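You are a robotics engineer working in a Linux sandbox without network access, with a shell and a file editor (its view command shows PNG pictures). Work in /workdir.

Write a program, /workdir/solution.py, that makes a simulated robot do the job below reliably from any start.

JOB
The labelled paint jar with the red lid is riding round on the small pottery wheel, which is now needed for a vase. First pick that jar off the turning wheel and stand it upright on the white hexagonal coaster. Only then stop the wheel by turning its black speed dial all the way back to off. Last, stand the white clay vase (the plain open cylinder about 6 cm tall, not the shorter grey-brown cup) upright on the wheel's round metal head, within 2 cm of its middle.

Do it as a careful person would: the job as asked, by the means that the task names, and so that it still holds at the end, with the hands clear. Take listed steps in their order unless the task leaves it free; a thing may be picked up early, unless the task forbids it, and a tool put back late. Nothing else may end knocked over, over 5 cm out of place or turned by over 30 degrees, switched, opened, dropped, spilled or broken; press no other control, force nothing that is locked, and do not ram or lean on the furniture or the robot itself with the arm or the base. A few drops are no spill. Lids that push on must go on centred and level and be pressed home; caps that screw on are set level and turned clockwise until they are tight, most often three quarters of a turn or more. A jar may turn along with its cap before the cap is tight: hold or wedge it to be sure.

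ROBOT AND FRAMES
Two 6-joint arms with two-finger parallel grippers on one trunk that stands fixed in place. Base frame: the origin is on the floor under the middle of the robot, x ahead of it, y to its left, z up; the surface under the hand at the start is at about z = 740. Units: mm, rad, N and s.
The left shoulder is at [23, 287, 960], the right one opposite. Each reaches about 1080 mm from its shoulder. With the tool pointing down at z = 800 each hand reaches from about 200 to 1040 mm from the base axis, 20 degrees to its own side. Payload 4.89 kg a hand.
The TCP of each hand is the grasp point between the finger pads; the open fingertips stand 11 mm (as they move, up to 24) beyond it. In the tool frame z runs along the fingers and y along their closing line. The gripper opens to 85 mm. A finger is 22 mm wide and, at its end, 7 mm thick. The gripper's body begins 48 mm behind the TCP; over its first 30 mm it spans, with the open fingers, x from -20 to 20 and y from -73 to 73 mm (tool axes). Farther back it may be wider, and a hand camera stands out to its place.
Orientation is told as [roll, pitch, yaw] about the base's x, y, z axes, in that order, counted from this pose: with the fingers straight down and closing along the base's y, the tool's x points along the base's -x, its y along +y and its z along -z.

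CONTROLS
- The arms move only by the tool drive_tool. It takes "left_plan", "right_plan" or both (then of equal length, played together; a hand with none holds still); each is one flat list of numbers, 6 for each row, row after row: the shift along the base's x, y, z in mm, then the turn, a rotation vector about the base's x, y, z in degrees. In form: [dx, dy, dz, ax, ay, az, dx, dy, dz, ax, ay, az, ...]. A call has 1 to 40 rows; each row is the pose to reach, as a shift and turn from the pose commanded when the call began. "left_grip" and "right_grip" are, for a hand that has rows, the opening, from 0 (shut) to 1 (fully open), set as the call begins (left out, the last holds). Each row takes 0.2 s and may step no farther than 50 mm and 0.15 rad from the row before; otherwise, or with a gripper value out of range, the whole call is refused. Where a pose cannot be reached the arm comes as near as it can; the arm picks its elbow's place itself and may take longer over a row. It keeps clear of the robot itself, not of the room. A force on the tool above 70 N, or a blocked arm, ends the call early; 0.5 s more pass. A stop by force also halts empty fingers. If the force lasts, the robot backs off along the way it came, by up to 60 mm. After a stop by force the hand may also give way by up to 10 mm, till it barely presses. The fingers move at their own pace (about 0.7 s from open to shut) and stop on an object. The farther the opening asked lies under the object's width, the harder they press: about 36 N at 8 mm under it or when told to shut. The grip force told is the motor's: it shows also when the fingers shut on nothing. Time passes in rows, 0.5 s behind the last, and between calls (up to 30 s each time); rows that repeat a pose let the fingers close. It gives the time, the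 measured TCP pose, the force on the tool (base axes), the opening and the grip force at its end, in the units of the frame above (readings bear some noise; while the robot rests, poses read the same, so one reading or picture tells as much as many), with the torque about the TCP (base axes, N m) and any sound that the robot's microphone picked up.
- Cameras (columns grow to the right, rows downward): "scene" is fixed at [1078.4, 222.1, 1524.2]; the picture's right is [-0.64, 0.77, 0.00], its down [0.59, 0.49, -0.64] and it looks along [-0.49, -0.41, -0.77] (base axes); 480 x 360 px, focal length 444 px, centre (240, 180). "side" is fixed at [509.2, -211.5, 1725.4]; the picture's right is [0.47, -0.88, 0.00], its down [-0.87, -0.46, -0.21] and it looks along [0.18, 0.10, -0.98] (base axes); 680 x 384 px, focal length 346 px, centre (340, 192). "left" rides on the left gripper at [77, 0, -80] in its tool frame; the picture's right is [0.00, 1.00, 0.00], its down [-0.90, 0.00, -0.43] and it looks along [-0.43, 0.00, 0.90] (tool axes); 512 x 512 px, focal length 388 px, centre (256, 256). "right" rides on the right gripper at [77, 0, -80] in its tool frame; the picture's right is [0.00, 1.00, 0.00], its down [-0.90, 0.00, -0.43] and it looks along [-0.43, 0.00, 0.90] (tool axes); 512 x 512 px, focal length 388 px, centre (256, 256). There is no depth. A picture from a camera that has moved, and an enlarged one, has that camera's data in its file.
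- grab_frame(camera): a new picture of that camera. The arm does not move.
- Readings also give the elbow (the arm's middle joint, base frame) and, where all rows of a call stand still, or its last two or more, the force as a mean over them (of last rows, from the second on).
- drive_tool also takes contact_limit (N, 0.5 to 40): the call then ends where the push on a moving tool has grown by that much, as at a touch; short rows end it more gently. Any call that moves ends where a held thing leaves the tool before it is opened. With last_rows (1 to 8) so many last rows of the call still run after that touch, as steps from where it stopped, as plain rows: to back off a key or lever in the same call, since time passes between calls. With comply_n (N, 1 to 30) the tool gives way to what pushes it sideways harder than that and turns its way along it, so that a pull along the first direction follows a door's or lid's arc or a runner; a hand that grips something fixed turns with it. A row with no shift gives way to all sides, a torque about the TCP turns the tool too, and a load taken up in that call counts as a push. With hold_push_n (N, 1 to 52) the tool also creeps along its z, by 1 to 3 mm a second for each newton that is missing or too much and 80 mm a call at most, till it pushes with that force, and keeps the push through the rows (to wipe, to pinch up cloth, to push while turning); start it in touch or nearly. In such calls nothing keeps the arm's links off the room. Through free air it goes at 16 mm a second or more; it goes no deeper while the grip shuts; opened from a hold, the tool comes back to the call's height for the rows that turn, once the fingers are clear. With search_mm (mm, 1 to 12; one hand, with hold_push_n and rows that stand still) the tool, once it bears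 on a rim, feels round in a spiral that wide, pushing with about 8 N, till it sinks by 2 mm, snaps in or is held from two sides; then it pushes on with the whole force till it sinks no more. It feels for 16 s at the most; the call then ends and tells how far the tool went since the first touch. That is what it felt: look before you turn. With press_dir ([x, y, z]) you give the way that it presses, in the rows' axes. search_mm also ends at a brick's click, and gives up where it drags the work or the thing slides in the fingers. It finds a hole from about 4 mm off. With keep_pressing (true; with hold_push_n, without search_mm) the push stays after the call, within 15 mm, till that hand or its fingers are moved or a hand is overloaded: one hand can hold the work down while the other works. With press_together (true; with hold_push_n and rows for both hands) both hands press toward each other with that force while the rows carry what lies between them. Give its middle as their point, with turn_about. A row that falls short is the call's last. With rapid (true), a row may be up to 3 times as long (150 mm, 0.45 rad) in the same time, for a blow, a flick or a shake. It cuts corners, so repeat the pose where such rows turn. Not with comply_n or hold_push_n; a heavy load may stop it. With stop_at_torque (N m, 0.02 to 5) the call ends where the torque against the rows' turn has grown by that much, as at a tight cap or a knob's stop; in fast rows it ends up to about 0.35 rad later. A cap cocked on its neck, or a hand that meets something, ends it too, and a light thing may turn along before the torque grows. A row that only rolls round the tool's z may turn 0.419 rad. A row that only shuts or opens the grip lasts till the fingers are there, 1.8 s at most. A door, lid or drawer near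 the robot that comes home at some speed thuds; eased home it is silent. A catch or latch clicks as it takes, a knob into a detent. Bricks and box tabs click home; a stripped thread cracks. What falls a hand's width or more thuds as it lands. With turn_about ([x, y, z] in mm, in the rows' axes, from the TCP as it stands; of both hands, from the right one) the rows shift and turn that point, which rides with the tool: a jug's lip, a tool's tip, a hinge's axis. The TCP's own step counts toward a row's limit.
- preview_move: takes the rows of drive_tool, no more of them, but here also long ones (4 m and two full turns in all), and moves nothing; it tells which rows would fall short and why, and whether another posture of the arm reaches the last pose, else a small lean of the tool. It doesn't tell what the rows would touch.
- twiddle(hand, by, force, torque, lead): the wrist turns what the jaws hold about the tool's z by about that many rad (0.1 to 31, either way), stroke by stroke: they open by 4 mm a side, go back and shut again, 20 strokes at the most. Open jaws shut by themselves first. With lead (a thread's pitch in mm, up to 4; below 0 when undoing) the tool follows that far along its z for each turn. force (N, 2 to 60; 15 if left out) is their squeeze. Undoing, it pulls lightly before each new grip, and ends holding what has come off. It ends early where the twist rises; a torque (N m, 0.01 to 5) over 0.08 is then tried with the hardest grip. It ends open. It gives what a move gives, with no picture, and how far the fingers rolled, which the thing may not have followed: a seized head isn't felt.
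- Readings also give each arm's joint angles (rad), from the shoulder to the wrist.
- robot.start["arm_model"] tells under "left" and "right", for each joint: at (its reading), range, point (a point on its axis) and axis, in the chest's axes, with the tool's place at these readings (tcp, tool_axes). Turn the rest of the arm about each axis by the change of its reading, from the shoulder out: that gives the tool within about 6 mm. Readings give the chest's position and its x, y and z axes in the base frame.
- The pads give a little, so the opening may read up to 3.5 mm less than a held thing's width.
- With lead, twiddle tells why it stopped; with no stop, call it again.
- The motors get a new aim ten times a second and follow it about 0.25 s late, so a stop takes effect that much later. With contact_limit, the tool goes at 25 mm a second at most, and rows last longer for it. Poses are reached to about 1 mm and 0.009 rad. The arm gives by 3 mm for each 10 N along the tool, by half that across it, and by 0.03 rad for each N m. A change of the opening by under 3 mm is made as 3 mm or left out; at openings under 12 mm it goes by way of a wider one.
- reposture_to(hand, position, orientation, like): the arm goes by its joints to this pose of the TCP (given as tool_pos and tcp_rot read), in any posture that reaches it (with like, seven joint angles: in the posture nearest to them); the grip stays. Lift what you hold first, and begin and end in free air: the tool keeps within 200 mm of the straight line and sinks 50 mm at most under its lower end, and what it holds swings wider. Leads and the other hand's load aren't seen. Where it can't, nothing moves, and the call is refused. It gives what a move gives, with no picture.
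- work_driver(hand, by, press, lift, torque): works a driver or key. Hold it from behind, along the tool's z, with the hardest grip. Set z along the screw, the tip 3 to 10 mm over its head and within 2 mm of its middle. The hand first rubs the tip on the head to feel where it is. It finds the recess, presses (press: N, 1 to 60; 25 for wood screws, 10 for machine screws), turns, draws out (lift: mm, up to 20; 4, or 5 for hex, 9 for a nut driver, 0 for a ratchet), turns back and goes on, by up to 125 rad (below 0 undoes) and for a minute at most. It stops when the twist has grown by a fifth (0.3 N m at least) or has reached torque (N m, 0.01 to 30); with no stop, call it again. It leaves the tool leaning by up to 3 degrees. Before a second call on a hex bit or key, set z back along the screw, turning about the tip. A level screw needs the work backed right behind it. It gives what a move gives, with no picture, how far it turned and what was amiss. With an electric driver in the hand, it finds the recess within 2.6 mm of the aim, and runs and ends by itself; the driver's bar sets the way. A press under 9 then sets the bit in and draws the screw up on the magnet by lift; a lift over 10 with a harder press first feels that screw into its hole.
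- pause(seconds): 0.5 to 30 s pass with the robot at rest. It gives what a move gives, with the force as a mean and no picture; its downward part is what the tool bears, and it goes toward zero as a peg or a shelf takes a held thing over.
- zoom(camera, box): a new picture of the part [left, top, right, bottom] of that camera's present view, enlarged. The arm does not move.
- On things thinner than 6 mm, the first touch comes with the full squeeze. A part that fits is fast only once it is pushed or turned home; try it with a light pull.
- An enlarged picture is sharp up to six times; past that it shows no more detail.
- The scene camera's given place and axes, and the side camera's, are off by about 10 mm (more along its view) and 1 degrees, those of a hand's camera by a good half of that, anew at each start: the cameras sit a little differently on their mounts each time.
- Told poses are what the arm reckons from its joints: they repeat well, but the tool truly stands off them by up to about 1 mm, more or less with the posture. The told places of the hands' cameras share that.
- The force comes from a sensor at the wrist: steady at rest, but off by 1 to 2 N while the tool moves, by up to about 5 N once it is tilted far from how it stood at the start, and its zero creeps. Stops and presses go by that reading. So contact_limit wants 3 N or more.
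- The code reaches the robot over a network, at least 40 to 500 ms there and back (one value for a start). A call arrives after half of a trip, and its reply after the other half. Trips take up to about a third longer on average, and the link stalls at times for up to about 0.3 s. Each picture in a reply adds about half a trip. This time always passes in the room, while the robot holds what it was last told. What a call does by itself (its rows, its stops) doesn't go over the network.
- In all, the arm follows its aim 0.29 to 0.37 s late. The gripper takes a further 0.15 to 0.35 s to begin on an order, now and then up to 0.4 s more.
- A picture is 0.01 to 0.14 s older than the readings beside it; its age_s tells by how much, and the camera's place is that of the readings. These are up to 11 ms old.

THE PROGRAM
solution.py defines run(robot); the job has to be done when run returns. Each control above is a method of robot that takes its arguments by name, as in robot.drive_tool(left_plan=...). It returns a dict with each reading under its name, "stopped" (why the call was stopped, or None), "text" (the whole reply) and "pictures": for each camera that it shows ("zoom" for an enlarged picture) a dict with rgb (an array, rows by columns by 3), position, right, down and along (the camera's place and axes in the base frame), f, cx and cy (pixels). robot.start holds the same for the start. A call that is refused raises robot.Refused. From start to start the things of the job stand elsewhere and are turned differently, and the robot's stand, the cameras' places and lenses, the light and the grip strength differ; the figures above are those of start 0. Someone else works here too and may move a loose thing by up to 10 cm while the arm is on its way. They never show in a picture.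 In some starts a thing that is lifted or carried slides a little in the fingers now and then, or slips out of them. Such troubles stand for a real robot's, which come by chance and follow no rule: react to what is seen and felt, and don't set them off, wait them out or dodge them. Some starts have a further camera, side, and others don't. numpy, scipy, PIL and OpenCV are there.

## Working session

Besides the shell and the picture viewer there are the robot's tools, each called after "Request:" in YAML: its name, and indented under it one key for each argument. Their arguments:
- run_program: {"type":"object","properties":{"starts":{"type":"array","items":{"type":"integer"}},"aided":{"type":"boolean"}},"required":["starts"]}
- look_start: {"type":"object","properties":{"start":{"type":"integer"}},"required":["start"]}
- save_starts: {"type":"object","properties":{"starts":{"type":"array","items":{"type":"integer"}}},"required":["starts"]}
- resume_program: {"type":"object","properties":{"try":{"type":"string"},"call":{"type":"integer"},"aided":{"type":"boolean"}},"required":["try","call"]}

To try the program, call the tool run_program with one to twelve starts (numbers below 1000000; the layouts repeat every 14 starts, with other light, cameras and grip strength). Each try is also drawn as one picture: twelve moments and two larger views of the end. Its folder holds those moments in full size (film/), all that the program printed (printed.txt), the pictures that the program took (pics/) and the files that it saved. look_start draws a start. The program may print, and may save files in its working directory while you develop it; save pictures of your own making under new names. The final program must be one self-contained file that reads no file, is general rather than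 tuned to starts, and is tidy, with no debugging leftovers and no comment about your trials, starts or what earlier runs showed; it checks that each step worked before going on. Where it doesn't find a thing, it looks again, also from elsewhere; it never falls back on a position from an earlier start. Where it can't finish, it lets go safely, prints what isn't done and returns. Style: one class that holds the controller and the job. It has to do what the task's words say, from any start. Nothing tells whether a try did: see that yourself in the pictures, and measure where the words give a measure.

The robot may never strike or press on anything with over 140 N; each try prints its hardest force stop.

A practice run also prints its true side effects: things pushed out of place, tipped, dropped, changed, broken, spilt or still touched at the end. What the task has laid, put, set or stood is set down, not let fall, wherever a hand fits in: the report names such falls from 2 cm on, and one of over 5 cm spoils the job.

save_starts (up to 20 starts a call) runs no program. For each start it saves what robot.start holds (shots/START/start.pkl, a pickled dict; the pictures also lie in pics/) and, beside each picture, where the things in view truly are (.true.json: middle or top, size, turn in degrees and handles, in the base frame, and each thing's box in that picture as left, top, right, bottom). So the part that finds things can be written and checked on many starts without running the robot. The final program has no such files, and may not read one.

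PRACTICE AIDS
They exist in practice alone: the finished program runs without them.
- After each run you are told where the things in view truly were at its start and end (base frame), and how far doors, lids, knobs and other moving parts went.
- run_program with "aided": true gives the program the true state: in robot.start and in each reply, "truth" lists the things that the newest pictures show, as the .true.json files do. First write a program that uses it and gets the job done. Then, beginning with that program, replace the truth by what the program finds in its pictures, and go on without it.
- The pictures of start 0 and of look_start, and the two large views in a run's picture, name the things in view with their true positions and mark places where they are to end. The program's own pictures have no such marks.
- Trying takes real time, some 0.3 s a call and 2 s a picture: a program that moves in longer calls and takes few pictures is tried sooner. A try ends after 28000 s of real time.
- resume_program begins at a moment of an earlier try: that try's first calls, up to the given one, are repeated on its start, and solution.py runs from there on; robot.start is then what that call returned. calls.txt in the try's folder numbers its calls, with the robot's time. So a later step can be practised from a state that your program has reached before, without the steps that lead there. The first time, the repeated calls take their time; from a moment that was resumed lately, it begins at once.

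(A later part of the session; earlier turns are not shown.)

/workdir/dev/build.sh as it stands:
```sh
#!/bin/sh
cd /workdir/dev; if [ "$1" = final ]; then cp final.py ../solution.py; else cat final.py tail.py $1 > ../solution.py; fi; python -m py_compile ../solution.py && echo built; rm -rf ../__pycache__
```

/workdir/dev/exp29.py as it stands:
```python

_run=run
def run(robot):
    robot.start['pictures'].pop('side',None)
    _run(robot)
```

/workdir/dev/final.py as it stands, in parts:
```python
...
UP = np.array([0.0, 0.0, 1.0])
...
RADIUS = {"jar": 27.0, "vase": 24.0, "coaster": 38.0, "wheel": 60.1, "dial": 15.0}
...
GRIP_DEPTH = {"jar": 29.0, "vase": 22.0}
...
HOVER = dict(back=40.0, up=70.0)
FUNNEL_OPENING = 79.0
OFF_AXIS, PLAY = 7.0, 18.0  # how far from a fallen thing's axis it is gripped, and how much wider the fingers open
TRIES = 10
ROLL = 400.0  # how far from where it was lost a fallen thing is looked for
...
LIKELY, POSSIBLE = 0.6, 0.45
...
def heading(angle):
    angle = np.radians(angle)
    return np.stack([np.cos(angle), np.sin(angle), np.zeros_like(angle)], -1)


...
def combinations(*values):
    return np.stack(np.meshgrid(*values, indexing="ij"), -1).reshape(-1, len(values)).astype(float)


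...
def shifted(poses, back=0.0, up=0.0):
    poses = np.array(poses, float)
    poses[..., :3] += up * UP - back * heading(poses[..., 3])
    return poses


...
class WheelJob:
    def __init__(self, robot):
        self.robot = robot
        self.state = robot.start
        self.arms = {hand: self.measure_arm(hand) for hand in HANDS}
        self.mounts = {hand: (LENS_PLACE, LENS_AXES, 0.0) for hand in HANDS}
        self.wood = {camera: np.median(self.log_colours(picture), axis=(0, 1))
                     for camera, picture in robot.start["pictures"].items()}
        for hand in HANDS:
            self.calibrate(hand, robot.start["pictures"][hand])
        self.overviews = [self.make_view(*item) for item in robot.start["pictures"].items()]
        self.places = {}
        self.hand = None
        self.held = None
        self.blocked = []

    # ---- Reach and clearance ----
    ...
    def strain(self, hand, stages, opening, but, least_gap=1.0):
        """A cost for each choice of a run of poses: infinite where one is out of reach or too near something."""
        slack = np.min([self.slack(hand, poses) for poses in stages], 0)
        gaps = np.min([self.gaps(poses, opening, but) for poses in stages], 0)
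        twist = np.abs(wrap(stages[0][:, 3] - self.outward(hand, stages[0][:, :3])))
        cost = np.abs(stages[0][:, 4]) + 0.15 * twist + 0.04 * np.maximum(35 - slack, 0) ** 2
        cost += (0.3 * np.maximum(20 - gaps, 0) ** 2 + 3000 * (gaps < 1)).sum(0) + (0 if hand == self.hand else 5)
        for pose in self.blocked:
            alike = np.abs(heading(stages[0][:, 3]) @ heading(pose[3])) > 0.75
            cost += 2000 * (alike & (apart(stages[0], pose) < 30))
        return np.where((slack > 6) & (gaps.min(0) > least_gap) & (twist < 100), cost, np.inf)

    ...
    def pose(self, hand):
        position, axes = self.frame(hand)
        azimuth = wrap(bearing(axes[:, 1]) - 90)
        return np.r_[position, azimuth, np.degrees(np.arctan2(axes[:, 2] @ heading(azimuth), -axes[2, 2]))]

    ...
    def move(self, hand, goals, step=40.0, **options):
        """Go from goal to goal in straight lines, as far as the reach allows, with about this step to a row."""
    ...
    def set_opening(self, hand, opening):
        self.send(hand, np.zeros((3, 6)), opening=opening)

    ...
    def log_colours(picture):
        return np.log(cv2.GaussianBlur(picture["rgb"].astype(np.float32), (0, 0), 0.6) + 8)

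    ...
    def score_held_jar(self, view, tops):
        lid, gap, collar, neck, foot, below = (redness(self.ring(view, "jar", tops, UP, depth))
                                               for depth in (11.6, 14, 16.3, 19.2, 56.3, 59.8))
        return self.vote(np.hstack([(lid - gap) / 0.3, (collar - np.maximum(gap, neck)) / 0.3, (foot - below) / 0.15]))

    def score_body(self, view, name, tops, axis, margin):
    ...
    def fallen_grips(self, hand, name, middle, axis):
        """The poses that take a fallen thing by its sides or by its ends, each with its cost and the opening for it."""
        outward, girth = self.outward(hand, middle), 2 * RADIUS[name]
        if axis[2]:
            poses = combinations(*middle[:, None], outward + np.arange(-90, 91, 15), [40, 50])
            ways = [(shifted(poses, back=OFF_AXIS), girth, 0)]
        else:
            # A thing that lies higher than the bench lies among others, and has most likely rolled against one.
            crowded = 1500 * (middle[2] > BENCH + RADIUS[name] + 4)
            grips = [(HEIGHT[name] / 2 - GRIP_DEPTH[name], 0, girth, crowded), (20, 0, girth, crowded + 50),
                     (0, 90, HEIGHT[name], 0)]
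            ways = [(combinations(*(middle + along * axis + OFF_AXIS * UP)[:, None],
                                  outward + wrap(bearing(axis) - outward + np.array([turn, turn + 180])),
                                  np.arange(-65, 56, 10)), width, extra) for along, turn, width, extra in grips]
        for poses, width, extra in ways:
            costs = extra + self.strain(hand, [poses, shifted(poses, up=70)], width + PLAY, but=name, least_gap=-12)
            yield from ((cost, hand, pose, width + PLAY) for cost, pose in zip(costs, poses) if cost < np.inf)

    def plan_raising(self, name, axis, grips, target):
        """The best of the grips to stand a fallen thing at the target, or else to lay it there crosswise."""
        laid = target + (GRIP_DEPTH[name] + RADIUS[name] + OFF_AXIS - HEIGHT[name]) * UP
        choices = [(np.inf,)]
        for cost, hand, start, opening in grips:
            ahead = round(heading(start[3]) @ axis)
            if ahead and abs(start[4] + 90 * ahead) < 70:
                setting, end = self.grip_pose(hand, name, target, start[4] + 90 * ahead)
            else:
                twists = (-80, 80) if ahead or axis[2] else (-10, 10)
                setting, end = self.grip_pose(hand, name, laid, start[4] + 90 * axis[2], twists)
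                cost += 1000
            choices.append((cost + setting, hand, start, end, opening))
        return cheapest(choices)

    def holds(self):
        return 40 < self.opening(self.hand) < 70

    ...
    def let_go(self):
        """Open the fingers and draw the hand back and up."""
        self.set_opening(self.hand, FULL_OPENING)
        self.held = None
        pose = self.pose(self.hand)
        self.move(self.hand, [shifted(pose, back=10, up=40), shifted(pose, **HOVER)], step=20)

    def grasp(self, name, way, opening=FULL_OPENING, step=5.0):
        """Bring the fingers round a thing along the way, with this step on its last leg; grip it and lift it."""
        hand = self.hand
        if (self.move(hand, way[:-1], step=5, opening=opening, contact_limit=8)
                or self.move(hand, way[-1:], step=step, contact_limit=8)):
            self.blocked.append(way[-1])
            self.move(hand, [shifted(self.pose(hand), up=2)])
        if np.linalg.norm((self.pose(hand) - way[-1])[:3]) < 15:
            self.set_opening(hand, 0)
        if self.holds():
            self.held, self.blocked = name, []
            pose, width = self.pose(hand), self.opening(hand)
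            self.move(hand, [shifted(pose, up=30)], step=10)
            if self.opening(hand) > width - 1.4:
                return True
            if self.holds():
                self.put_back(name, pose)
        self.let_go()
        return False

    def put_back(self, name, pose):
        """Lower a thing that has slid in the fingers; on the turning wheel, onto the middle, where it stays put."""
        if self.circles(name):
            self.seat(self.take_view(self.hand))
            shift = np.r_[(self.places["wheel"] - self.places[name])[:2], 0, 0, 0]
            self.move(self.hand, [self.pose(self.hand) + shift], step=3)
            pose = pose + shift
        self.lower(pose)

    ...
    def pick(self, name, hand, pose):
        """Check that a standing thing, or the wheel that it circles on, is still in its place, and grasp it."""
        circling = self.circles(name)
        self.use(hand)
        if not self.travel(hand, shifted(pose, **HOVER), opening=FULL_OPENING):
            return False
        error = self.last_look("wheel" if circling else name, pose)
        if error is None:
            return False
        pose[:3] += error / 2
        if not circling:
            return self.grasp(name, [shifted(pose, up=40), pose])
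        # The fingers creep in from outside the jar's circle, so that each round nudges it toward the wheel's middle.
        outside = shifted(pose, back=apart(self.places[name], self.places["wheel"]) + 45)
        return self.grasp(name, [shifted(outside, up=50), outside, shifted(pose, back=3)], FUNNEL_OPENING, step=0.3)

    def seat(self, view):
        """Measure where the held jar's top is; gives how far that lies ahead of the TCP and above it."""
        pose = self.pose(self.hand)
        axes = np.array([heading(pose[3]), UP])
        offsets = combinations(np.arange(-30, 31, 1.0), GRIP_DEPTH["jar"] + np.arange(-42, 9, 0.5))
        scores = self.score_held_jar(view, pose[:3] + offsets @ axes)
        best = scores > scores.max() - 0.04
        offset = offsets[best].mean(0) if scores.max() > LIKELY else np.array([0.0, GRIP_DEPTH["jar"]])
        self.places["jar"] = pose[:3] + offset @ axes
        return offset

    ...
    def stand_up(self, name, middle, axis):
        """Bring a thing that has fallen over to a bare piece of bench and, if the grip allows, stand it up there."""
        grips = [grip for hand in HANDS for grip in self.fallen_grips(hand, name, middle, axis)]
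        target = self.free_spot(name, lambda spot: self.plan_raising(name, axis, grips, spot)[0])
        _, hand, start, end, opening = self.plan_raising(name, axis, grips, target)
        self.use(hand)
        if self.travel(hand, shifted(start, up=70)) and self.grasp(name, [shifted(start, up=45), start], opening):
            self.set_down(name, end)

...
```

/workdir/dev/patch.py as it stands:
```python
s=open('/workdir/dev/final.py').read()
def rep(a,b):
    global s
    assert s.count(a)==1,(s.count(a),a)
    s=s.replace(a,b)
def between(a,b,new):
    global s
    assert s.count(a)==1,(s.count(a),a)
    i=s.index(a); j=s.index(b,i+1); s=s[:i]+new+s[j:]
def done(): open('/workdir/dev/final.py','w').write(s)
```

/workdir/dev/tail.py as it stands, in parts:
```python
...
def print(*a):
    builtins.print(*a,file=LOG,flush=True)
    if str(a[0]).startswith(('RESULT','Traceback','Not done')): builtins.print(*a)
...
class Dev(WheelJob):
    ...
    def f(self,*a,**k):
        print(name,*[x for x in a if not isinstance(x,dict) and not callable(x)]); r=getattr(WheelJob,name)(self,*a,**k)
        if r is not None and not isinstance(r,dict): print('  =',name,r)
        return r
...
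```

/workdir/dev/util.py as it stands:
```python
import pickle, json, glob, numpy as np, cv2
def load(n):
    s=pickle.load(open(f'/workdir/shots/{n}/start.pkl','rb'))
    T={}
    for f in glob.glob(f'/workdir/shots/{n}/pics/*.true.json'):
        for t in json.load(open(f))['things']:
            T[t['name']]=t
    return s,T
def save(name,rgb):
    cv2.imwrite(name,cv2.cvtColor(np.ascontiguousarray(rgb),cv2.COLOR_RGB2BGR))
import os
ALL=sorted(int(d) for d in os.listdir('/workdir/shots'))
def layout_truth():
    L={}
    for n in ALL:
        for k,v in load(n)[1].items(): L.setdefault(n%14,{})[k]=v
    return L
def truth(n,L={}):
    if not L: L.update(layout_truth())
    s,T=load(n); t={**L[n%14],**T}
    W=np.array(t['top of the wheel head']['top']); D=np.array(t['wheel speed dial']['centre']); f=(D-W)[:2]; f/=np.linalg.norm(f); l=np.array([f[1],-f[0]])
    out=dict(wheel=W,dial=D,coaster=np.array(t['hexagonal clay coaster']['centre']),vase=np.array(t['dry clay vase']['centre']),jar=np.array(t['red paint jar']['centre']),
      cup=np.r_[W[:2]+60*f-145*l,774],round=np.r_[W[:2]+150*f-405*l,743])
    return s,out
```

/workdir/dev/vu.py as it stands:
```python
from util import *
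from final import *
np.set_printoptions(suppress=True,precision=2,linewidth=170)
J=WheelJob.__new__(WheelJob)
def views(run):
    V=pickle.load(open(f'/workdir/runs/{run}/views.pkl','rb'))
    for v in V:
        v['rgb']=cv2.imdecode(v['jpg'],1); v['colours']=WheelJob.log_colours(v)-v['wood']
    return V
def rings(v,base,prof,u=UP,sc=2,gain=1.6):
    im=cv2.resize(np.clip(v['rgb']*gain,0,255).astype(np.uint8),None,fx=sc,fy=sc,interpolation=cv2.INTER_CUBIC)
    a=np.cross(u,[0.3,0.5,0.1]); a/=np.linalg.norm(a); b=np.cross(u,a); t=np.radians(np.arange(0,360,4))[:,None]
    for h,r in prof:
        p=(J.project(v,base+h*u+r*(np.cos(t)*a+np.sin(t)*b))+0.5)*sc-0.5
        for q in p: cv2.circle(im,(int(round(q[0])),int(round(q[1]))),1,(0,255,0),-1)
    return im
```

Request:
run_program:
  starts: [56,57,59]
  aided: true

```text
start 56: the program ran to its end; ended at 260 s after 123 calls; force stops 0; side effects: none; picture: runs/030_start56/film.png
truly, at the start (base frame, mm): red paint jar middle [986.0, -143.0, 872.0], turned 53.0 degrees; hexagonal clay coaster middle [541.0, -193.0, 743.0], turned -72.0 degrees; wheel speed dial middle [902.0, -81.0, 794.0], turned to 60.0 degrees (shut 0.0, open 120.0); dry clay vase middle [713.0, -84.0, 771.0], turned -99.0 degrees; top of the wheel head top [976.0, -155.0, 842.0], turned 63.0 degrees; round clay coaster middle [584.0, -336.0, 743.0], turned -135.0 degrees; lump of soft clay middle [498.0, -449.0, 766.0]; clay roller middle [555.0, -513.0, 765.0], turned -135.0 degrees; unpainted clay star middle [723.0, -335.0, 752.0], turned -135.0 degrees; canvas board middle [513.0, -470.0, 746.0], turned -135.0 degrees; water bowl middle [714.0, -523.0, 768.0], turned -135.0 degrees; damp clay bowl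 middle [772.0, -277.0, 762.0], turned -135.0 degrees; ware board middle [743.0, -240.0, 744.0], turned -135.0 degrees; water jug middle [856.0, -438.0, 812.0], turned 115.0 degrees; wooden modelling spatula middle [635.0, -588.0, 742.0], turned -45.0 degrees; water sprayer trigger middle [944.0, -356.0, 920.0], turned to -0.0 degrees (shut 0.0, open 20.0)
truly, at the end (base frame, mm): red paint jar middle [975.0, -155.0, 872.0], turned -38.0 degrees; hexagonal clay coaster middle [541.0, -193.0, 743.0], turned -72.0 degrees; wheel speed dial middle [902.0, -81.0, 794.0], turned to 60.0 degrees (shut 0.0, open 120.0); dry clay vase middle [713.0, -84.0, 771.0], turned -99.0 degrees; top of the wheel head top [976.0, -155.0, 842.0], turned -128.0 degrees; red paint jar lid middle [975.0, -155.0, 899.0], turned -38.0 degrees; wheel head middle [976.0, -155.0, 838.0], turned to 96487.1 degrees (shut 0.0, open 180.0); water sprayer trigger middle [944.0, -356.0, 920.0], turned to -0.0 degrees (shut 0.0, open 20.0); mini pottery wheel middle [955.0, -134.0, 787.0], turned -135.0 degrees; damp clay cup middle [831.0, -215.0, 774.0], turned -135.0 degrees; damp clay tile middle [762.0, -161.0, 752.0], turned -135.0 degrees; water sprayer middle [965.0, -378.0, 852.0], turned -45.0 degrees; damp clay bowl middle [772.0, -277.0, 762.0], turned -135.0 degrees; mini pottery wheel plug middle [1119.0, -356.0, 852.0], turned -135.0 degrees; ware board middle [743.0, -240.0, 744.0], turned -135.0 degrees; mini pottery wheel cord middle [1087.0, -290.0, 757.0]
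truly, parts that move: wheel speed dial turns from 0 (shut) to 120 (open) degrees: 60 at the start, 60 to 60 on the way, 60 at the end; water sprayer trigger turns from 0 (shut) to 20 (open) degrees: -0 at the start, -0 to -0 on the way, -0 at the end; wheel head turns from 0 (shut) to 180 (open) degrees: 5731.1 at the start, 5731.1 to 96487.1 on the way, 96487.1 at the end; kitchen scale tare button slides from 0 (shut) to 2 (open) mm: -0 at the start, -0 to -0 on the way, -0 at the end
RESULT trials 12

start 57: the program ran to its end; ended at 261 s after 123 calls; force stops 0; side effects: none; picture: runs/030_start57/film.png
truly, at the start (base frame, mm): red paint jar middle [1023.0, -39.0, 872.0], turned 42.0 degrees; hexagonal clay coaster middle [503.0, -34.0, 743.0], turned 120.0 degrees; wheel speed dial middle [937.0, 25.0, 794.0], turned to 60.0 degrees (shut 0.0, open 120.0); dry clay vase middle [970.0, 308.0, 771.0], turned 97.0 degrees; top of the wheel head top [1011.0, -49.0, 842.0], turned 52.0 degrees; lump of soft clay middle [533.0, -343.0, 766.0]; round clay coaster middle [619.0, -230.0, 743.0], turned -135.0 degrees; canvas board middle [548.0, -364.0, 746.0], turned -135.0 degrees; clay roller middle [590.0, -407.0, 765.0], turned -135.0 degrees; unpainted clay star middle [758.0, -229.0, 752.0], turned -135.0 degrees; ware board middle [778.0, -134.0, 744.0], turned -135.0 degrees
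truly, at the end (base frame, mm): red paint jar middle [1013.0, -49.0, 872.0], turned -48.0 degrees; hexagonal clay coaster middle [503.0, -34.0, 743.0], turned 120.0 degrees; wheel speed dial middle [937.0, 25.0, 794.0], turned to 60.0 degrees (shut 0.0, open 120.0); dry clay vase middle [970.0, 308.0, 771.0], turned 97.0 degrees; top of the wheel head top [1011.0, -49.0, 842.0], turned -45.0 degrees; red paint jar lid middle [1013.0, -49.0, 899.0], turned -48.0 degrees; wheel head middle [1011.0, -50.0, 838.0], turned to 96569.8 degrees (shut 0.0, open 180.0); mini pottery wheel middle [990.0, -29.0, 787.0], turned -135.0 degrees; water sprayer trigger middle [979.0, -251.0, 920.0], turned to -0.0 degrees (shut 0.0, open 20.0); damp clay cup middle [866.0, -109.0, 774.0], turned -135.0 degrees; water sprayer middle [1001.0, -272.0, 852.0], turned -45.0 degrees; mini pottery wheel plug middle [1155.0, -250.0, 852.0], turned -135.0 degrees; mini pottery wheel cord middle [1123.0, -184.0, 757.0]; damp clay tile middle [798.0, -55.0, 752.0], turned -135.0 degrees; damp clay bowl middle [808.0, -171.0, 762.0], turned -135.0 degrees; kitchen scale tare button middle [1003.0, 177.0, 759.0], slid to -0.0 (shut 0.0, open 2.0)
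truly, parts that move: wheel speed dial turns from 0 (shut) to 120 (open) degrees: 60 at the start, 60 to 60 on the way, 60 at the end; wheel head turns from 0 (shut) to 180 (open) degrees: 6073.1 at the start, 6073.1 to 96569.8 on the way, 96569.8 at the end; water sprayer trigger turns from 0 (shut) to 20 (open) degrees: -0 at the start, -0 to -0 on the way, -0 at the end; kitchen scale tare button slides from 0 (shut) to 2 (open) mm: -0 at the start, -0 to -0 on the way, -0 at the end
RESULT trials 12

start 59: the program ran to its end; ended at 151 s after 60 calls; force stops 0; side effects: red paint tipped; picture: runs/030_start59/film.png
truly, at the start (base frame, mm): red paint jar middle [991.0, -10.0, 872.0], turned 17.0 degrees; hexagonal clay coaster middle [792.0, 136.0, 743.0], turned 89.0 degrees; wheel speed dial middle [902.0, 60.0, 794.0], turned to 60.0 degrees (shut 0.0, open 120.0); dry clay vase middle [910.0, 416.0, 771.0], turned -16.0 degrees; top of the wheel head top [976.0, -14.0, 842.0], turned 27.0 degrees; round clay coaster middle [583.0, -195.0, 743.0], turned -135.0 degrees; lump of soft clay middle [498.0, -308.0, 766.0]; unpainted clay star middle [723.0, -193.0, 752.0], turned -135.0 degrees; canvas board middle [513.0, -329.0, 746.0], turned -135.0 degrees; clay roller middle [555.0, -371.0, 765.0], turned -135.0 degrees; ware board middle [742.0, -99.0, 744.0], turned -135.0 degrees; damp clay bowl middle [772.0, -135.0, 762.0], turned -135.0 degrees; damp clay tile middle [762.0, -20.0, 752.0], turned -135.0 degrees; damp clay cup middle [831.0, -74.0, 774.0], turned -135.0 degrees; water bowl middle [714.0, -382.0, 768.0], turned -135.0 degrees; water sprayer trigger middle [944.0, -215.0, 920.0], turned to -0.0 degrees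 (shut 0.0, open 20.0)
truly, at the end (base frame, mm): red paint jar middle [872.0, -217.0, 767.0], turned 153.0 degrees; hexagonal clay coaster middle [792.0, 136.0, 743.0], turned 89.0 degrees; wheel speed dial middle [902.0, 60.0, 794.0], turned to 60.0 degrees (shut 0.0, open 120.0); dry clay vase middle [910.0, 416.0, 771.0], turned -16.0 degrees; top of the wheel head top [976.0, -14.0, 842.0], turned -110.0 degrees; wheel head middle [976.0, -14.0, 838.0], turned to 56905.0 degrees (shut 0.0, open 180.0); mini pottery wheel middle [955.0, 7.0, 787.0], turned -135.0 degrees; water sprayer trigger middle [944.0, -215.0, 920.0], turned to -0.0 degrees (shut 0.0, open 20.0); damp clay cup middle [831.0, -74.0, 774.0], turned -135.0 degrees; water sprayer middle [965.0, -237.0, 852.0], turned -45.0 degrees; damp clay tile middle [762.0, -20.0, 752.0], turned -135.0 degrees; mini pottery wheel plug middle [1119.0, -214.0, 852.0], turned -135.0 degrees; mini pottery wheel cord middle [1087.0, -149.0, 757.0]; damp clay bowl middle [772.0, -135.0, 762.0], turned -135.0 degrees; kitchen scale tare button middle [968.0, 213.0, 759.0], slid to -0.0 (shut 0.0, open 2.0); kitchen scale middle [1068.0, 191.0, 749.0], turned -135.0 degrees
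truly, parts that move: wheel speed dial turns from 0 (shut) to 120 (open) degrees: 60 at the start, 60 to 60 on the way, 60 at the end; water sprayer trigger turns from 0 (shut) to 20 (open) degrees: -0 at the start, -0 to -0 on the way, -0 at the end; wheel head turns from 0 (shut) to 180 (open) degrees: 6119.9 at the start, 6119.9 to 56905 on the way, 56905 at the end; kitchen scale tare button slides from 0 (shut) to 2 (open) mm: -0 at the start, -0 to -0 on the way, -0 at the end
RESULT trials 5
```

```bash
cd /workdir; for d in runs/030*; do echo $d; grep -e TRIAL -e "seat" -e RESULT $d/log.txt; done
```

```text
runs/030_start56
    seat [-13.5   2.2] err [-0.5  0.7]
TRIAL -12 27 (15.1, 0, 875.0, 50.4) (0.0, 0, 872.0, 50.4) (1.0, 0)
    seat [-15.2   4.8] err [-1.   1.5]
TRIAL -13 25 (17.3, 0, 872.0, 49.6) (1.4, 0, 872.0, 49.6) (1.4, 0)
    seat [14.5  3.8] err [ 1.7 -1. ]
TRIAL 11 25 (9.1, 1, 876.0, 50.8) (1.0, 1, 872.0, 50.8) (2.0, 0)
    seat [-13.5   2.2] err [-1.3  1.2]
TRIAL -14 28 (15.3, 0, 872.0, 49.6) (1.4, 0, 872.0, 49.6) (1.0, 0)
    seat [-16.   -0.5] err [-0.7  0.9]
TRIAL -13 30 (18.1, 1, 875.0, 49.6) (1.0, 0, 872.0, 49.6) (0.0, 0)
    seat [-19.    4.5] err [-2.   0.8]
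TRIAL -16 26 (20.1, 0, 875.0, 50.0) (2.0, 0, 872.0, 50.0) (2.0, 0)
    seat [11.5  0.4] err [-0.8  0.6]
TRIAL 11 29 (9.1, 0, 872.0, 50.8) (1.0, 0, 872.0, 50.8) (0.0, 0)
    seat [9.5 0.2] err [-0.4  0.7]
TRIAL 10 30 (6.1, 1, 875.0, 50.4) (1.0, 0, 872.0, 50.4) (2.0, 0)
    seat [11.   5.5] err [ 1.1 -0.3]
TRIAL 10 23 (7.1, 0, 874.0, 50.4) (1.0, 0, 872.0, 50.4) (3.0, 0)
    seat [-13.7   0.4] err [-1.3  1.1]
TRIAL -13 29 (15.1, 0, 872.0, 50.0) (1.0, 0, 872.0, 50.0) (1.0, 0)
    seat [-14.2   3.3] err [-1.1  1.3]
TRIAL -12 26 (16.1, 0, 875.0, 50.4) (1.4, 0, 872.0, 50.4) (1.0, 0)
    seat [18.2  5.5] err [ 1.7 -0.7]
TRIAL 15 22 (13.2, 0, 872.0, 50.8) (1.4, 0, 872.0, 50.8) (1.0, 0)
RESULT trials 12
runs/030_start57
    seat [17.7  1.6] err [ 0.  -0.1]
TRIAL 17 27 (14.3, 0, 872.0, 51.2) (0.0, 0, 872.0, 51.2) (1.0, 0)
    seat [-18.    4.9] err [-1.6  1.7]
TRIAL -17 26 (19.4, 0, 872.0, 49.6) (2.0, 0, 872.0, 49.6) (2.2, 0)
    seat [17.   0.7] err [ 1.2 -0.4]
TRIAL 15 27 (13.3, 0, 873.0, 50.9) (1.0, 0, 872.0, 50.9) (1.4, 0)
    seat [9.2 2.2] err [0.  0.3]
TRIAL 11 27 (6.1, 0, 872.0, 49.9) (1.0, 0, 872.0, 49.9) (1.0, 0)
    seat [-18.5   3.5] err [-1.5  1.7]
TRIAL -16 26 (19.4, 0, 872.0, 49.6) (1.0, 0, 872.0, 49.6) (1.4, 0)
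    seat [-16.5   6.8] err [-2.2  2.1]
TRIAL -16 24 (16.5, 0, 874.0, 49.9) (2.0, 0, 872.0, 49.9) (2.2, 0)
    seat [13.9  6.7] err [ 1.8 -0.4]
TRIAL 11 22 (9.2, 1, 874.0, 50.6) (1.0, 0, 872.0, 50.6) (1.0, 0)
    seat [-16.    5.8] err [-1.1  0.7]
TRIAL -15 24 (17.5, 0, 874.0, 49.9) (2.0, 0, 872.0, 49.9) (2.0, 0)
    seat [-14.   -2.8] err [ 3.9 -1.4]
TRIAL -19 30 (20.6, 0, 872.0, 48.6) (3.2, 0, 872.0, 48.6) (4.2, 0)
    seat [-17.5   8. ] err [-1.5  1.2]
TRIAL -14 22 (18.7, 1, 875.0, 50.6) (2.0, 1, 872.0, 50.6) (4.1, 0)
    seat [-9.8  5.1] err [-0.4  0.4]
TRIAL -13 24 (11.4, 0, 874.0, 49.6) (1.0, 0, 872.0, 49.6) (1.0, 0)
    seat [-20.    7.9] err [-2.1  2. ]
TRIAL -18 23 (20.6, 0, 872.0, 49.9) (1.4, 0, 872.0, 51.2) (2.2, 0)
RESULT trials 12
runs/030_start59
    seat [13.3  4.6] err [ 1.5 -0.1]
TRIAL 12 24 (9.5, 1, 872.0, 50.5) (2.0, 0, 872.0, 50.5) (1.0, 0)
    seat [15.3  1.4] err [ 0.8 -0.2]
TRIAL 14 27 (11.7, 0, 872.0, 50.8) (1.0, 0, 872.0, 50.8) (2.2, 0)
    seat [-14.   7.] err [-1.   1.5]
TRIAL -12 24 (15.5, 0, 873.0, 50.5) (1.4, 0, 872.0, 50.5) (1.0, 0)
    seat [21.5  3. ] err [ 1.2 -0.5]
TRIAL 18 25 (17.1, 0, 872.0, 50.8) (2.0, 0, 872.0, 50.8) (2.0, 0)
    seat [-11.7   2.2] err [10.1 -2.9]
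TRIAL -18 24 (24.4, 1, 872.0, 50.5) (9.5, 1, 872.0, 51.3) (228.1, 90)
RESULT trials 5
```

```bash
cd /workdir/dev; cat > t_s1.py <<'E'
from vu import *
out=[]
for run,idx in (('030_start59',[-1,-3]),('030_start57',[-4])):
  V=views(run)
  for i in idx:
    v=V[i]; pose=v['pose']; t=np.array(v['truth']['red paint jar']['centre'])+[0,0,33.4]
    axes=np.array([heading(pose[3]),UP]); offs=combinations(np.arange(-30,31,1.0),29+np.arange(-42,9,0.5))
    s=J.score_held_jar(v,pose[:3]+offs@axes); tr=axes@(t-pose[:3])
    near=np.linalg.norm(offs-tr,axis=1)<3
    sb=J.score_body(v,'jar',pose[:3]+offs@axes,UP,1.5)
    print(run,i,'true',tr,'best',offs[s.argmax()],s.max(),'near',s[near].max(),'body',offs[sb.argmax()],sb.max(),sb[near].max(),'both',offs[(s+sb).argmax()])
    out.append(rings(v,t,[(0,25.5),(-13.4,25.7),(-55,27)],sc=1,gain=1.3))
cv2.imwrite('m.png',np.hstack(out)[:,:,::-1])
E
python t_s1.py
```

```text
030_start59 -1 true [-21.82   5.1 ] best [-23.    7.5] 0.6835714067731585 near 0.6835714067731585 body [-14.   -2.5] 0.9161403292701358 0.8815873691013881 both [-17.    4.5]
030_start59 -3 true [-12.95   5.5 ] best [-14.   7.] 0.8423183986118862 near 0.8423183986118862 body [-11.  -1.] 0.9576680546715146 0.9482000441778273 both [-14.   7.]
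030_start57 -4 true [-17.87  -1.4 ] best [-18.   -0.5] 0.6573006312052408 near 0.6573006312052408 body [-17.  -1.] 0.9239526930309477 0.9239526930309477 both [-18.   -0.5]
```

View /workdir/dev/m.png

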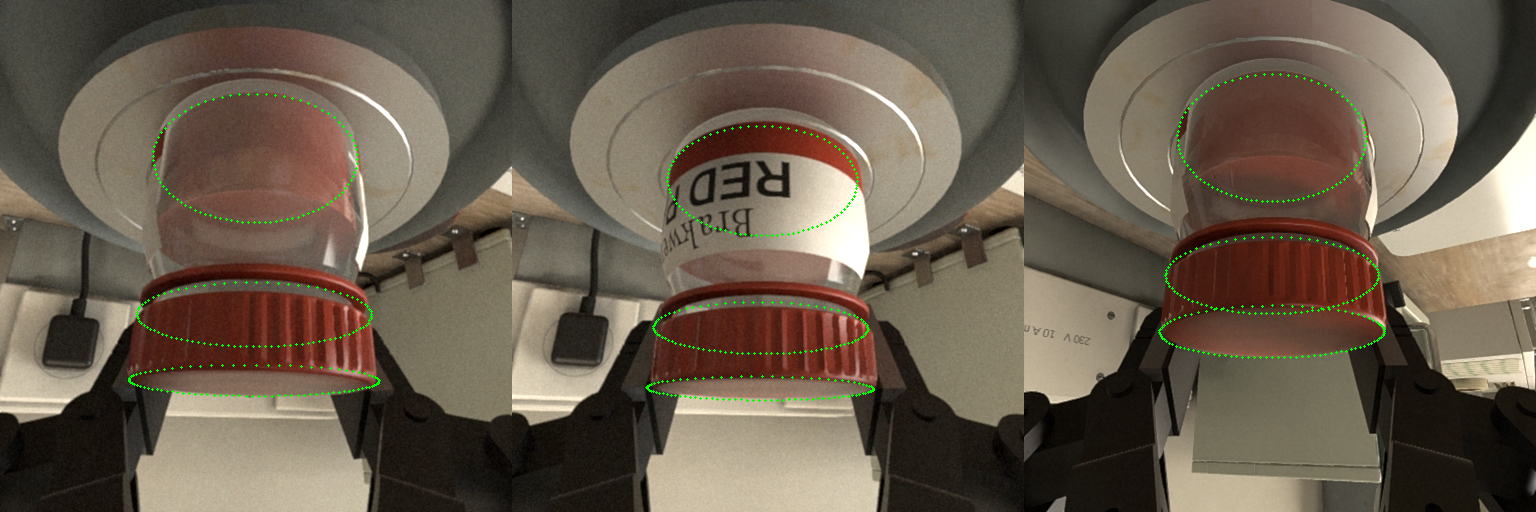

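```bash
cd /workdir/dev; cat > t_s2.py <<'E'
from vu import *
import glob,os
D=[]
for d in sorted(glob.glob('/workdir/runs/0[123]*')):
    if not os.path.exists(d+'/views.pkl') or int(d.split('/')[-1][:3])<18: continue
    try: V=pickle.load(open(d+'/views.pkl','rb'))
    except Exception as e: continue
    for v in V:
        if v.get('held')!='jar' or 'red paint jar' not in v['truth'] or v['pose'] is None: continue
        T=v['truth']['red paint jar']
        v['rgb']=cv2.imdecode(v['jpg'],1); v['colours']=WheelJob.log_colours(v)-v['wood']
        pose=v['pose']; t=np.array(T['centre'])+[0,0,33.4]
        axes=np.array([heading(pose[3]),UP]); offs=combinations(np.arange(-30,31,1.0),29+np.arange(-42,9,0.5))
        tr=axes@(t-pose[:3])
        if abs(tr[0])>35 or T['tilt']>30: continue
        s=J.score_held_jar(v,pose[:3]+offs@axes)
        sb=J.score_body(v,'jar',pose[:3]+offs@axes,UP,1.5); sc=J.score_body(v,'jar',pose[:3]+offs@axes,UP,0.8)
        D.append((d.split('/')[-1],v['id'],tr,T['tilt'],s,sb,sc))
pickle.dump(D,open('seat.pkl','wb')); print(len(D))
E
python t_s2.py; cat > t_s3.py <<'E'
from vu import *
D=pickle.load(open('seat.pkl','rb')); offs=combinations(np.arange(-30,31,1.0),29+np.arange(-42,9,0.5))
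def ev(name,f):
    E=np.array([f(*d[4:])-d[2] for d in D]); up=np.array([d[3]<=3 for d in D])
    print(f'{name:24}','rms',np.sqrt((E[up]**2).mean(0)),'max',np.abs(E[up]).max(0),'n>3',(np.abs(E[up,0])>3).sum(),'tilted',E[~up,0].round(0))
print([(d[0],d[3]) for d in D if d[3]>3])
def mean(s,m): return offs[s>s.max()-m].mean(0)
ev('now',lambda s,b,c:mean(s,.04))
ev('m.02',lambda s,b,c:mean(s,.02))
ev('m.01',lambda s,b,c:mean(s,.01))
for w in (.25,.5,1,2):
    for m in (.02,.04):
        ev(f'b{w} {m}',lambda s,b,c:mean(s+w*b,m)); ev(f'c{w} {m}',lambda s,b,c:mean(s+w*c,m))
E
python t_s3.py
```

```text
Traceback (most recent call last):
  File "/workdir/dev/t_s2.py", line 18, in <module>
    D.append((d.split('/')[-1],v['id'],tr,T['tilt'],s,sb,sc))
                               ~^^^^^^
KeyError: 'id'
Traceback (most recent call last):
  File "/workdir/dev/t_s3.py", line 2, in <module>
    D=pickle.load(open('seat.pkl','rb')); offs=combinations(np.arange(-30,31,1.0),29+np.arange(-42,9,0.5))
                  ~~~~^^^^^^^^^^^^^^^^^
FileNotFoundError: [Errno 2] No such file or directory: 'seat.pkl'
```

```bash
cd /workdir/dev; sed -i "s/v\['id'\]/v['n']/" t_s2.py; python t_s2.py; python t_s3.py
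```

```text
84
[('018_start28', 5), ('018_start41', 8), ('018_start41', 8), ('018_start41', 8), ('018_start41', 8), ('018_start41', 8), ('018_start41', 8), ('020_start33', 4), ('023_start42', 4), ('025_start43', 11), ('025_start55', 7), ('028_start62', 14)]
now                      rms [2.14 1.07] max [10.15  2.93] n>3 9 tilted [ 2. 33. 35. 37.  4. 20. 30.  4.  3. -3.  5. -5.]
m.02                     rms [2.23 1.11] max [10.82  3.23] n>3 10 tilted [ 2. 40. 40. 28.  2. 22. 36.  4.  3. -4.  5. -5.]
m.01                     rms [2.23 1.14] max [9.82 2.77] n>3 10 tilted [ 2. 34. 44. 19.  2. 23. 28.  4.  2. -4.  5. -5.]
b0.25 0.02               rms [1.87 1.03] max [4.48 2.05] n>3 8 tilted [ 2.  5. 11. 24.  2.  9.  2.  4.  3. -3.  5. -4.]
c0.25 0.02               rms [1.92 1.02] max [7.32 2.05] n>3 7 tilted [ 3. -1. 11. 18.  2.  9.  2.  4.  3. -4.  5. -4.]
b0.25 0.04               rms [2.02 1.01] max [8.45 2.1 ] n>3 8 tilted [ 3.  4. 10. 14.  2.  9.  1.  4.  4. -1.  5. -5.]
c0.25 0.04               rms [2.03 0.99] max [9.   2.42] n>3 8 tilted [ 3.  6. 12. 14.  2. 11.  1.  4.  3. -2.  5. -5.]
b0.5 0.02                rms [1.89 1.01] max [4.35 1.9 ] n>3 9 tilted [ 3. -0.  6. 12.  2.  3.  2.  4.  4.  2.  5. -4.]
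c0.5 0.02                rms [1.69 0.99] max [4.42 2.05] n>3 5 tilted [ 3.  0.  5.  7.  1.  3.  1.  3.  3. -3.  5. -4.]
b0.5 0.04                rms [2.02 1.  ] max [7.32 1.91] n>3 8 tilted [ 3. -1.  7.  9.  1.  4.  2.  4.  4. -1.  5. -4.]
c0.5 0.04                rms [1.95 0.95] max [7.19 1.95] n>3 8 tilted [ 3.  3. 12.  6.  1.  3.  1.  4.  3.  1.  5. -4.]
b1 0.02                  rms [2.46 1.28] max [10.37  6.  ] n>3 12 tilted [ 3.  3.  1.  4.  1.  4.  2.  4.  4.  2.  5. -3.]
c1 0.02                  rms [2.28 1.21] max [10.87  6.  ] n>3 8 tilted [ 3. -1. -0. 10.  1.  3.  0.  2.  3.  7.  5. -3.]
b1 0.04                  rms [2.4  1.22] max [7.34 4.17] n>3 15 tilted [ 4.  1.  4.  8.  2.  3.  3.  3.  4.  2.  5. -3.]
c1 0.04                  rms [2.14 1.09] max [8.21 3.8 ] n>3 8 tilted [ 4.  2.  3.  6.  1.  1.  1.  3.  3.  9.  5. -2.]
b2 0.02                  rms [4.96 2.38] max [20.45  6.8 ] n>3 19 tilted [4. 3. 3. 4. 1. 4. 3. 3. 4. 2. 5. 1.]
c2 0.02                  rms [5.21 2.41] max [19.45  7.2 ] n>3 12 tilted [ 4. 21. -0. 16.  0.  1. -1.  2.  3. 13.  5. -2.]
b2 0.04                  rms [5.13 2.43] max [20.45  6.8 ] n>3 20 tilted [ 4.  3.  3.  4.  1.  3.  2.  3.  4.  2.  5. -1.]
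c2 0.04                  rms [5.16 2.4 ] max [19.95  7.2 ] n>3 13 tilted [ 4. 14. -0. 13. -0.  2. -1.  2.  3. 13.  5. -1.]
```

```bash
cd /workdir/dev; cat >> t_s3.py <<'E'
print('---')
R=sorted([(round(float(((2*s+c)/3).max()),2),round(float(s.max()),2),tilt,(mean((2*s+c)/3,.015)-tr).round(0).tolist()) for _,_,tr,tilt,s,b,c in D])
for r in R[:16]: print(r)
ev('final',lambda s,b,c:mean((2*s+c)/3,.015))
E
python t_s3.py | sed -n '/---/,$p'
```

```text
---
(0.34, 0.24, 8, [0.0, -1.0])
(0.34, 0.25, 8, [7.0, -5.0])
(0.35, 0.23, 8, [9.0, -2.0])
(0.4, 0.27, 8, [3.0, -3.0])
(0.4, 0.28, 8, [1.0, -2.0])
(0.43, 0.4, 14, [-4.0, 4.0])
(0.44, 0.32, 8, [1.0, -2.0])
(0.69, 0.68, 1, [0.0, 1.0])
(0.71, 0.66, 0, [0.0, 1.0])
(0.71, 0.73, 11, [-3.0, 3.0])
(0.72, 0.69, 0, [-1.0, 1.0])
(0.72, 0.7, 0, [-1.0, 1.0])
(0.74, 0.74, 0, [-1.0, 2.0])
(0.75, 0.72, 0, [-1.0, 0.0])
(0.75, 0.98, 0, [2.0, -1.0])
(0.76, 0.93, 0, [0.0, -0.0])
final                    rms [1.71 0.99] max [4.42 2.05] n>3 5 tilted [ 3.  0.  9.  7.  1.  3.  1.  3.  3. -3.  5. -4.]
```

```bash
cd /workdir/dev; cat > p11.py <<'E'
from patch import *
rep('''        scores = self.score_held_jar(view, pose[:3] + offsets @ axes)
        best = scores > scores.max() - 0.04
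        offset = offsets[best].mean(0) if scores.max() > LIKELY else np.array([0.0, GRIP_DEPTH["jar"]])
''','''        tops = pose[:3] + offsets @ axes
        scores = self.score_held_jar(view, tops) + self.score_body(view, "jar", tops, UP, 0.8) / 2
        offset = offsets[scores > scores.max() - 0.02].mean(0)
''')
between('''    def grasp(self, name, way''','''    def put_back(''','''    def grasp(self, name, way, width, play=PLAY, step=5.0):
        """Bring the fingers round a thing along the way, with this step on its last leg; grip it and lift it."""
        hand = self.hand
        self.failed_grips.append(way[-1])
        if (self.move(hand, way[:-1], step=5, opening=width + play, contact_limit=8)
                or self.move(hand, way[-1:], step=step, contact_limit=8)):
            self.move(hand, [shifted(self.pose(hand), up=2)])
        if np.linalg.norm((self.pose(hand) - way[-1])[:3]) < 15:
            self.set_opening(hand, 0)
        pose, opening = self.pose(hand), self.opening(hand)
        if self.holds() and opening < width + 4:
            self.held, self.failed_grips = name, []
            self.move(hand, [shifted(pose, up=30)], step=10)
            if self.opening(hand) > opening - 1.4:
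                return True
            if self.holds():
                self.put_back(name, pose)
        self.let_go()
        return False

''')
rep("        self.blocked = []\n","        self.failed_grips = []\n")
rep("for pose in self.blocked:","for pose in self.failed_grips:")
rep('''FUNNEL_OPENING = 79.0
OFF_AXIS, PLAY = 7.0, 18.0  # how far from a fallen thing's axis it is gripped, and how much wider the fingers open
''','''PLAY, FUNNEL_PLAY = 18.0, 25.0  # how much wider the fingers open than a thing at rest, and than the circling jar
OFF_AXIS = 7.0  # how far from a fallen thing's axis it is gripped
''')
rep('''            return self.grasp(name, [shifted(pose, up=40), pose])
''','''            return self.grasp(name, [shifted(pose, up=40), pose], 2 * RADIUS[name])
''')
rep('''        return self.grasp(name, [shifted(outside, up=50), outside, shifted(pose, back=3)], FUNNEL_OPENING, step=0.3)
''','''        way = [shifted(outside, up=50), outside, shifted(pose, back=3)]
        return self.grasp(name, way, 2 * RADIUS[name], FUNNEL_PLAY, step=0.3)
''')
rep('''each with its cost and the opening for it."""''','''each with its cost and the width it grips."""''')
rep("yield from ((cost, hand, pose, width + PLAY) for","yield from ((cost, hand, pose, width) for")
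rep("for cost, hand, start, opening in grips:","for cost, hand, start, width in grips:")
rep("choices.append((cost + setting, hand, start, end, opening))","choices.append((cost + setting, hand, start, end, width))")
rep("_, hand, start, end, opening = self.plan_raising","_, hand, start, end, width = self.plan_raising")
rep("[shifted(start, up=45), start], opening):","[shifted(start, up=45), start], width):")
done()
E
python p11.py; grep -n "blocked" *.py | grep -v "^final_v\|^p[0-9]" | head; cd ..; grep -h -A1 "_grip': 0.0" runs/028_*/log.txt runs/023*/log.txt | grep -o "open [0-9.]*" | sort -k2 -n | uniq -c | tr '\n' ';'; sh dev/build.sh exp29.py
```

```text
t_ff.py:6:    V=views(run); j=job(truth(int(run.split('start')[1]))[0]); j.blocked=[]; t=V[ids[-1]]['truth']
     20 open 0.0;      1 open 2.1;      1 open 6.0;     10 open 8.0;      6 open 8.1;      2 open 8.2;      1 open 8.4;      1 open 10.5;      1 open 13.2;      1 open 14.1;      2 open 44.4;      1 open 44.8;      1 open 45.1;      2 open 45.3;      2 open 45.5;      1 open 45.6;      2 open 45.8;      5 open 46.0;      2 open 46.1;      2 open 46.3;      8 open 46.4;      1 open 46.5;      2 open 46.8;      4 open 51.9;      8 open 52.0;      4 open 52.1;      2 open 52.4;      1 open 52.5;      7 open 52.6;     11 open 52.8;      1 open 52.9;      3 open 53.0;      3 open 53.1;      5 open 53.2;      3 open 53.4;      1 open 53.5;     15 open 53.6;      3 open 53.7;      1 open 53.8;      2 open 54.1;      1 open 54.2;      2 open 55.3;      1 open 59.5;      5 open 64.0;      2 open 64.7;      1 open 65.1;      1 open 65.7;      1 open 66.0;built
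```

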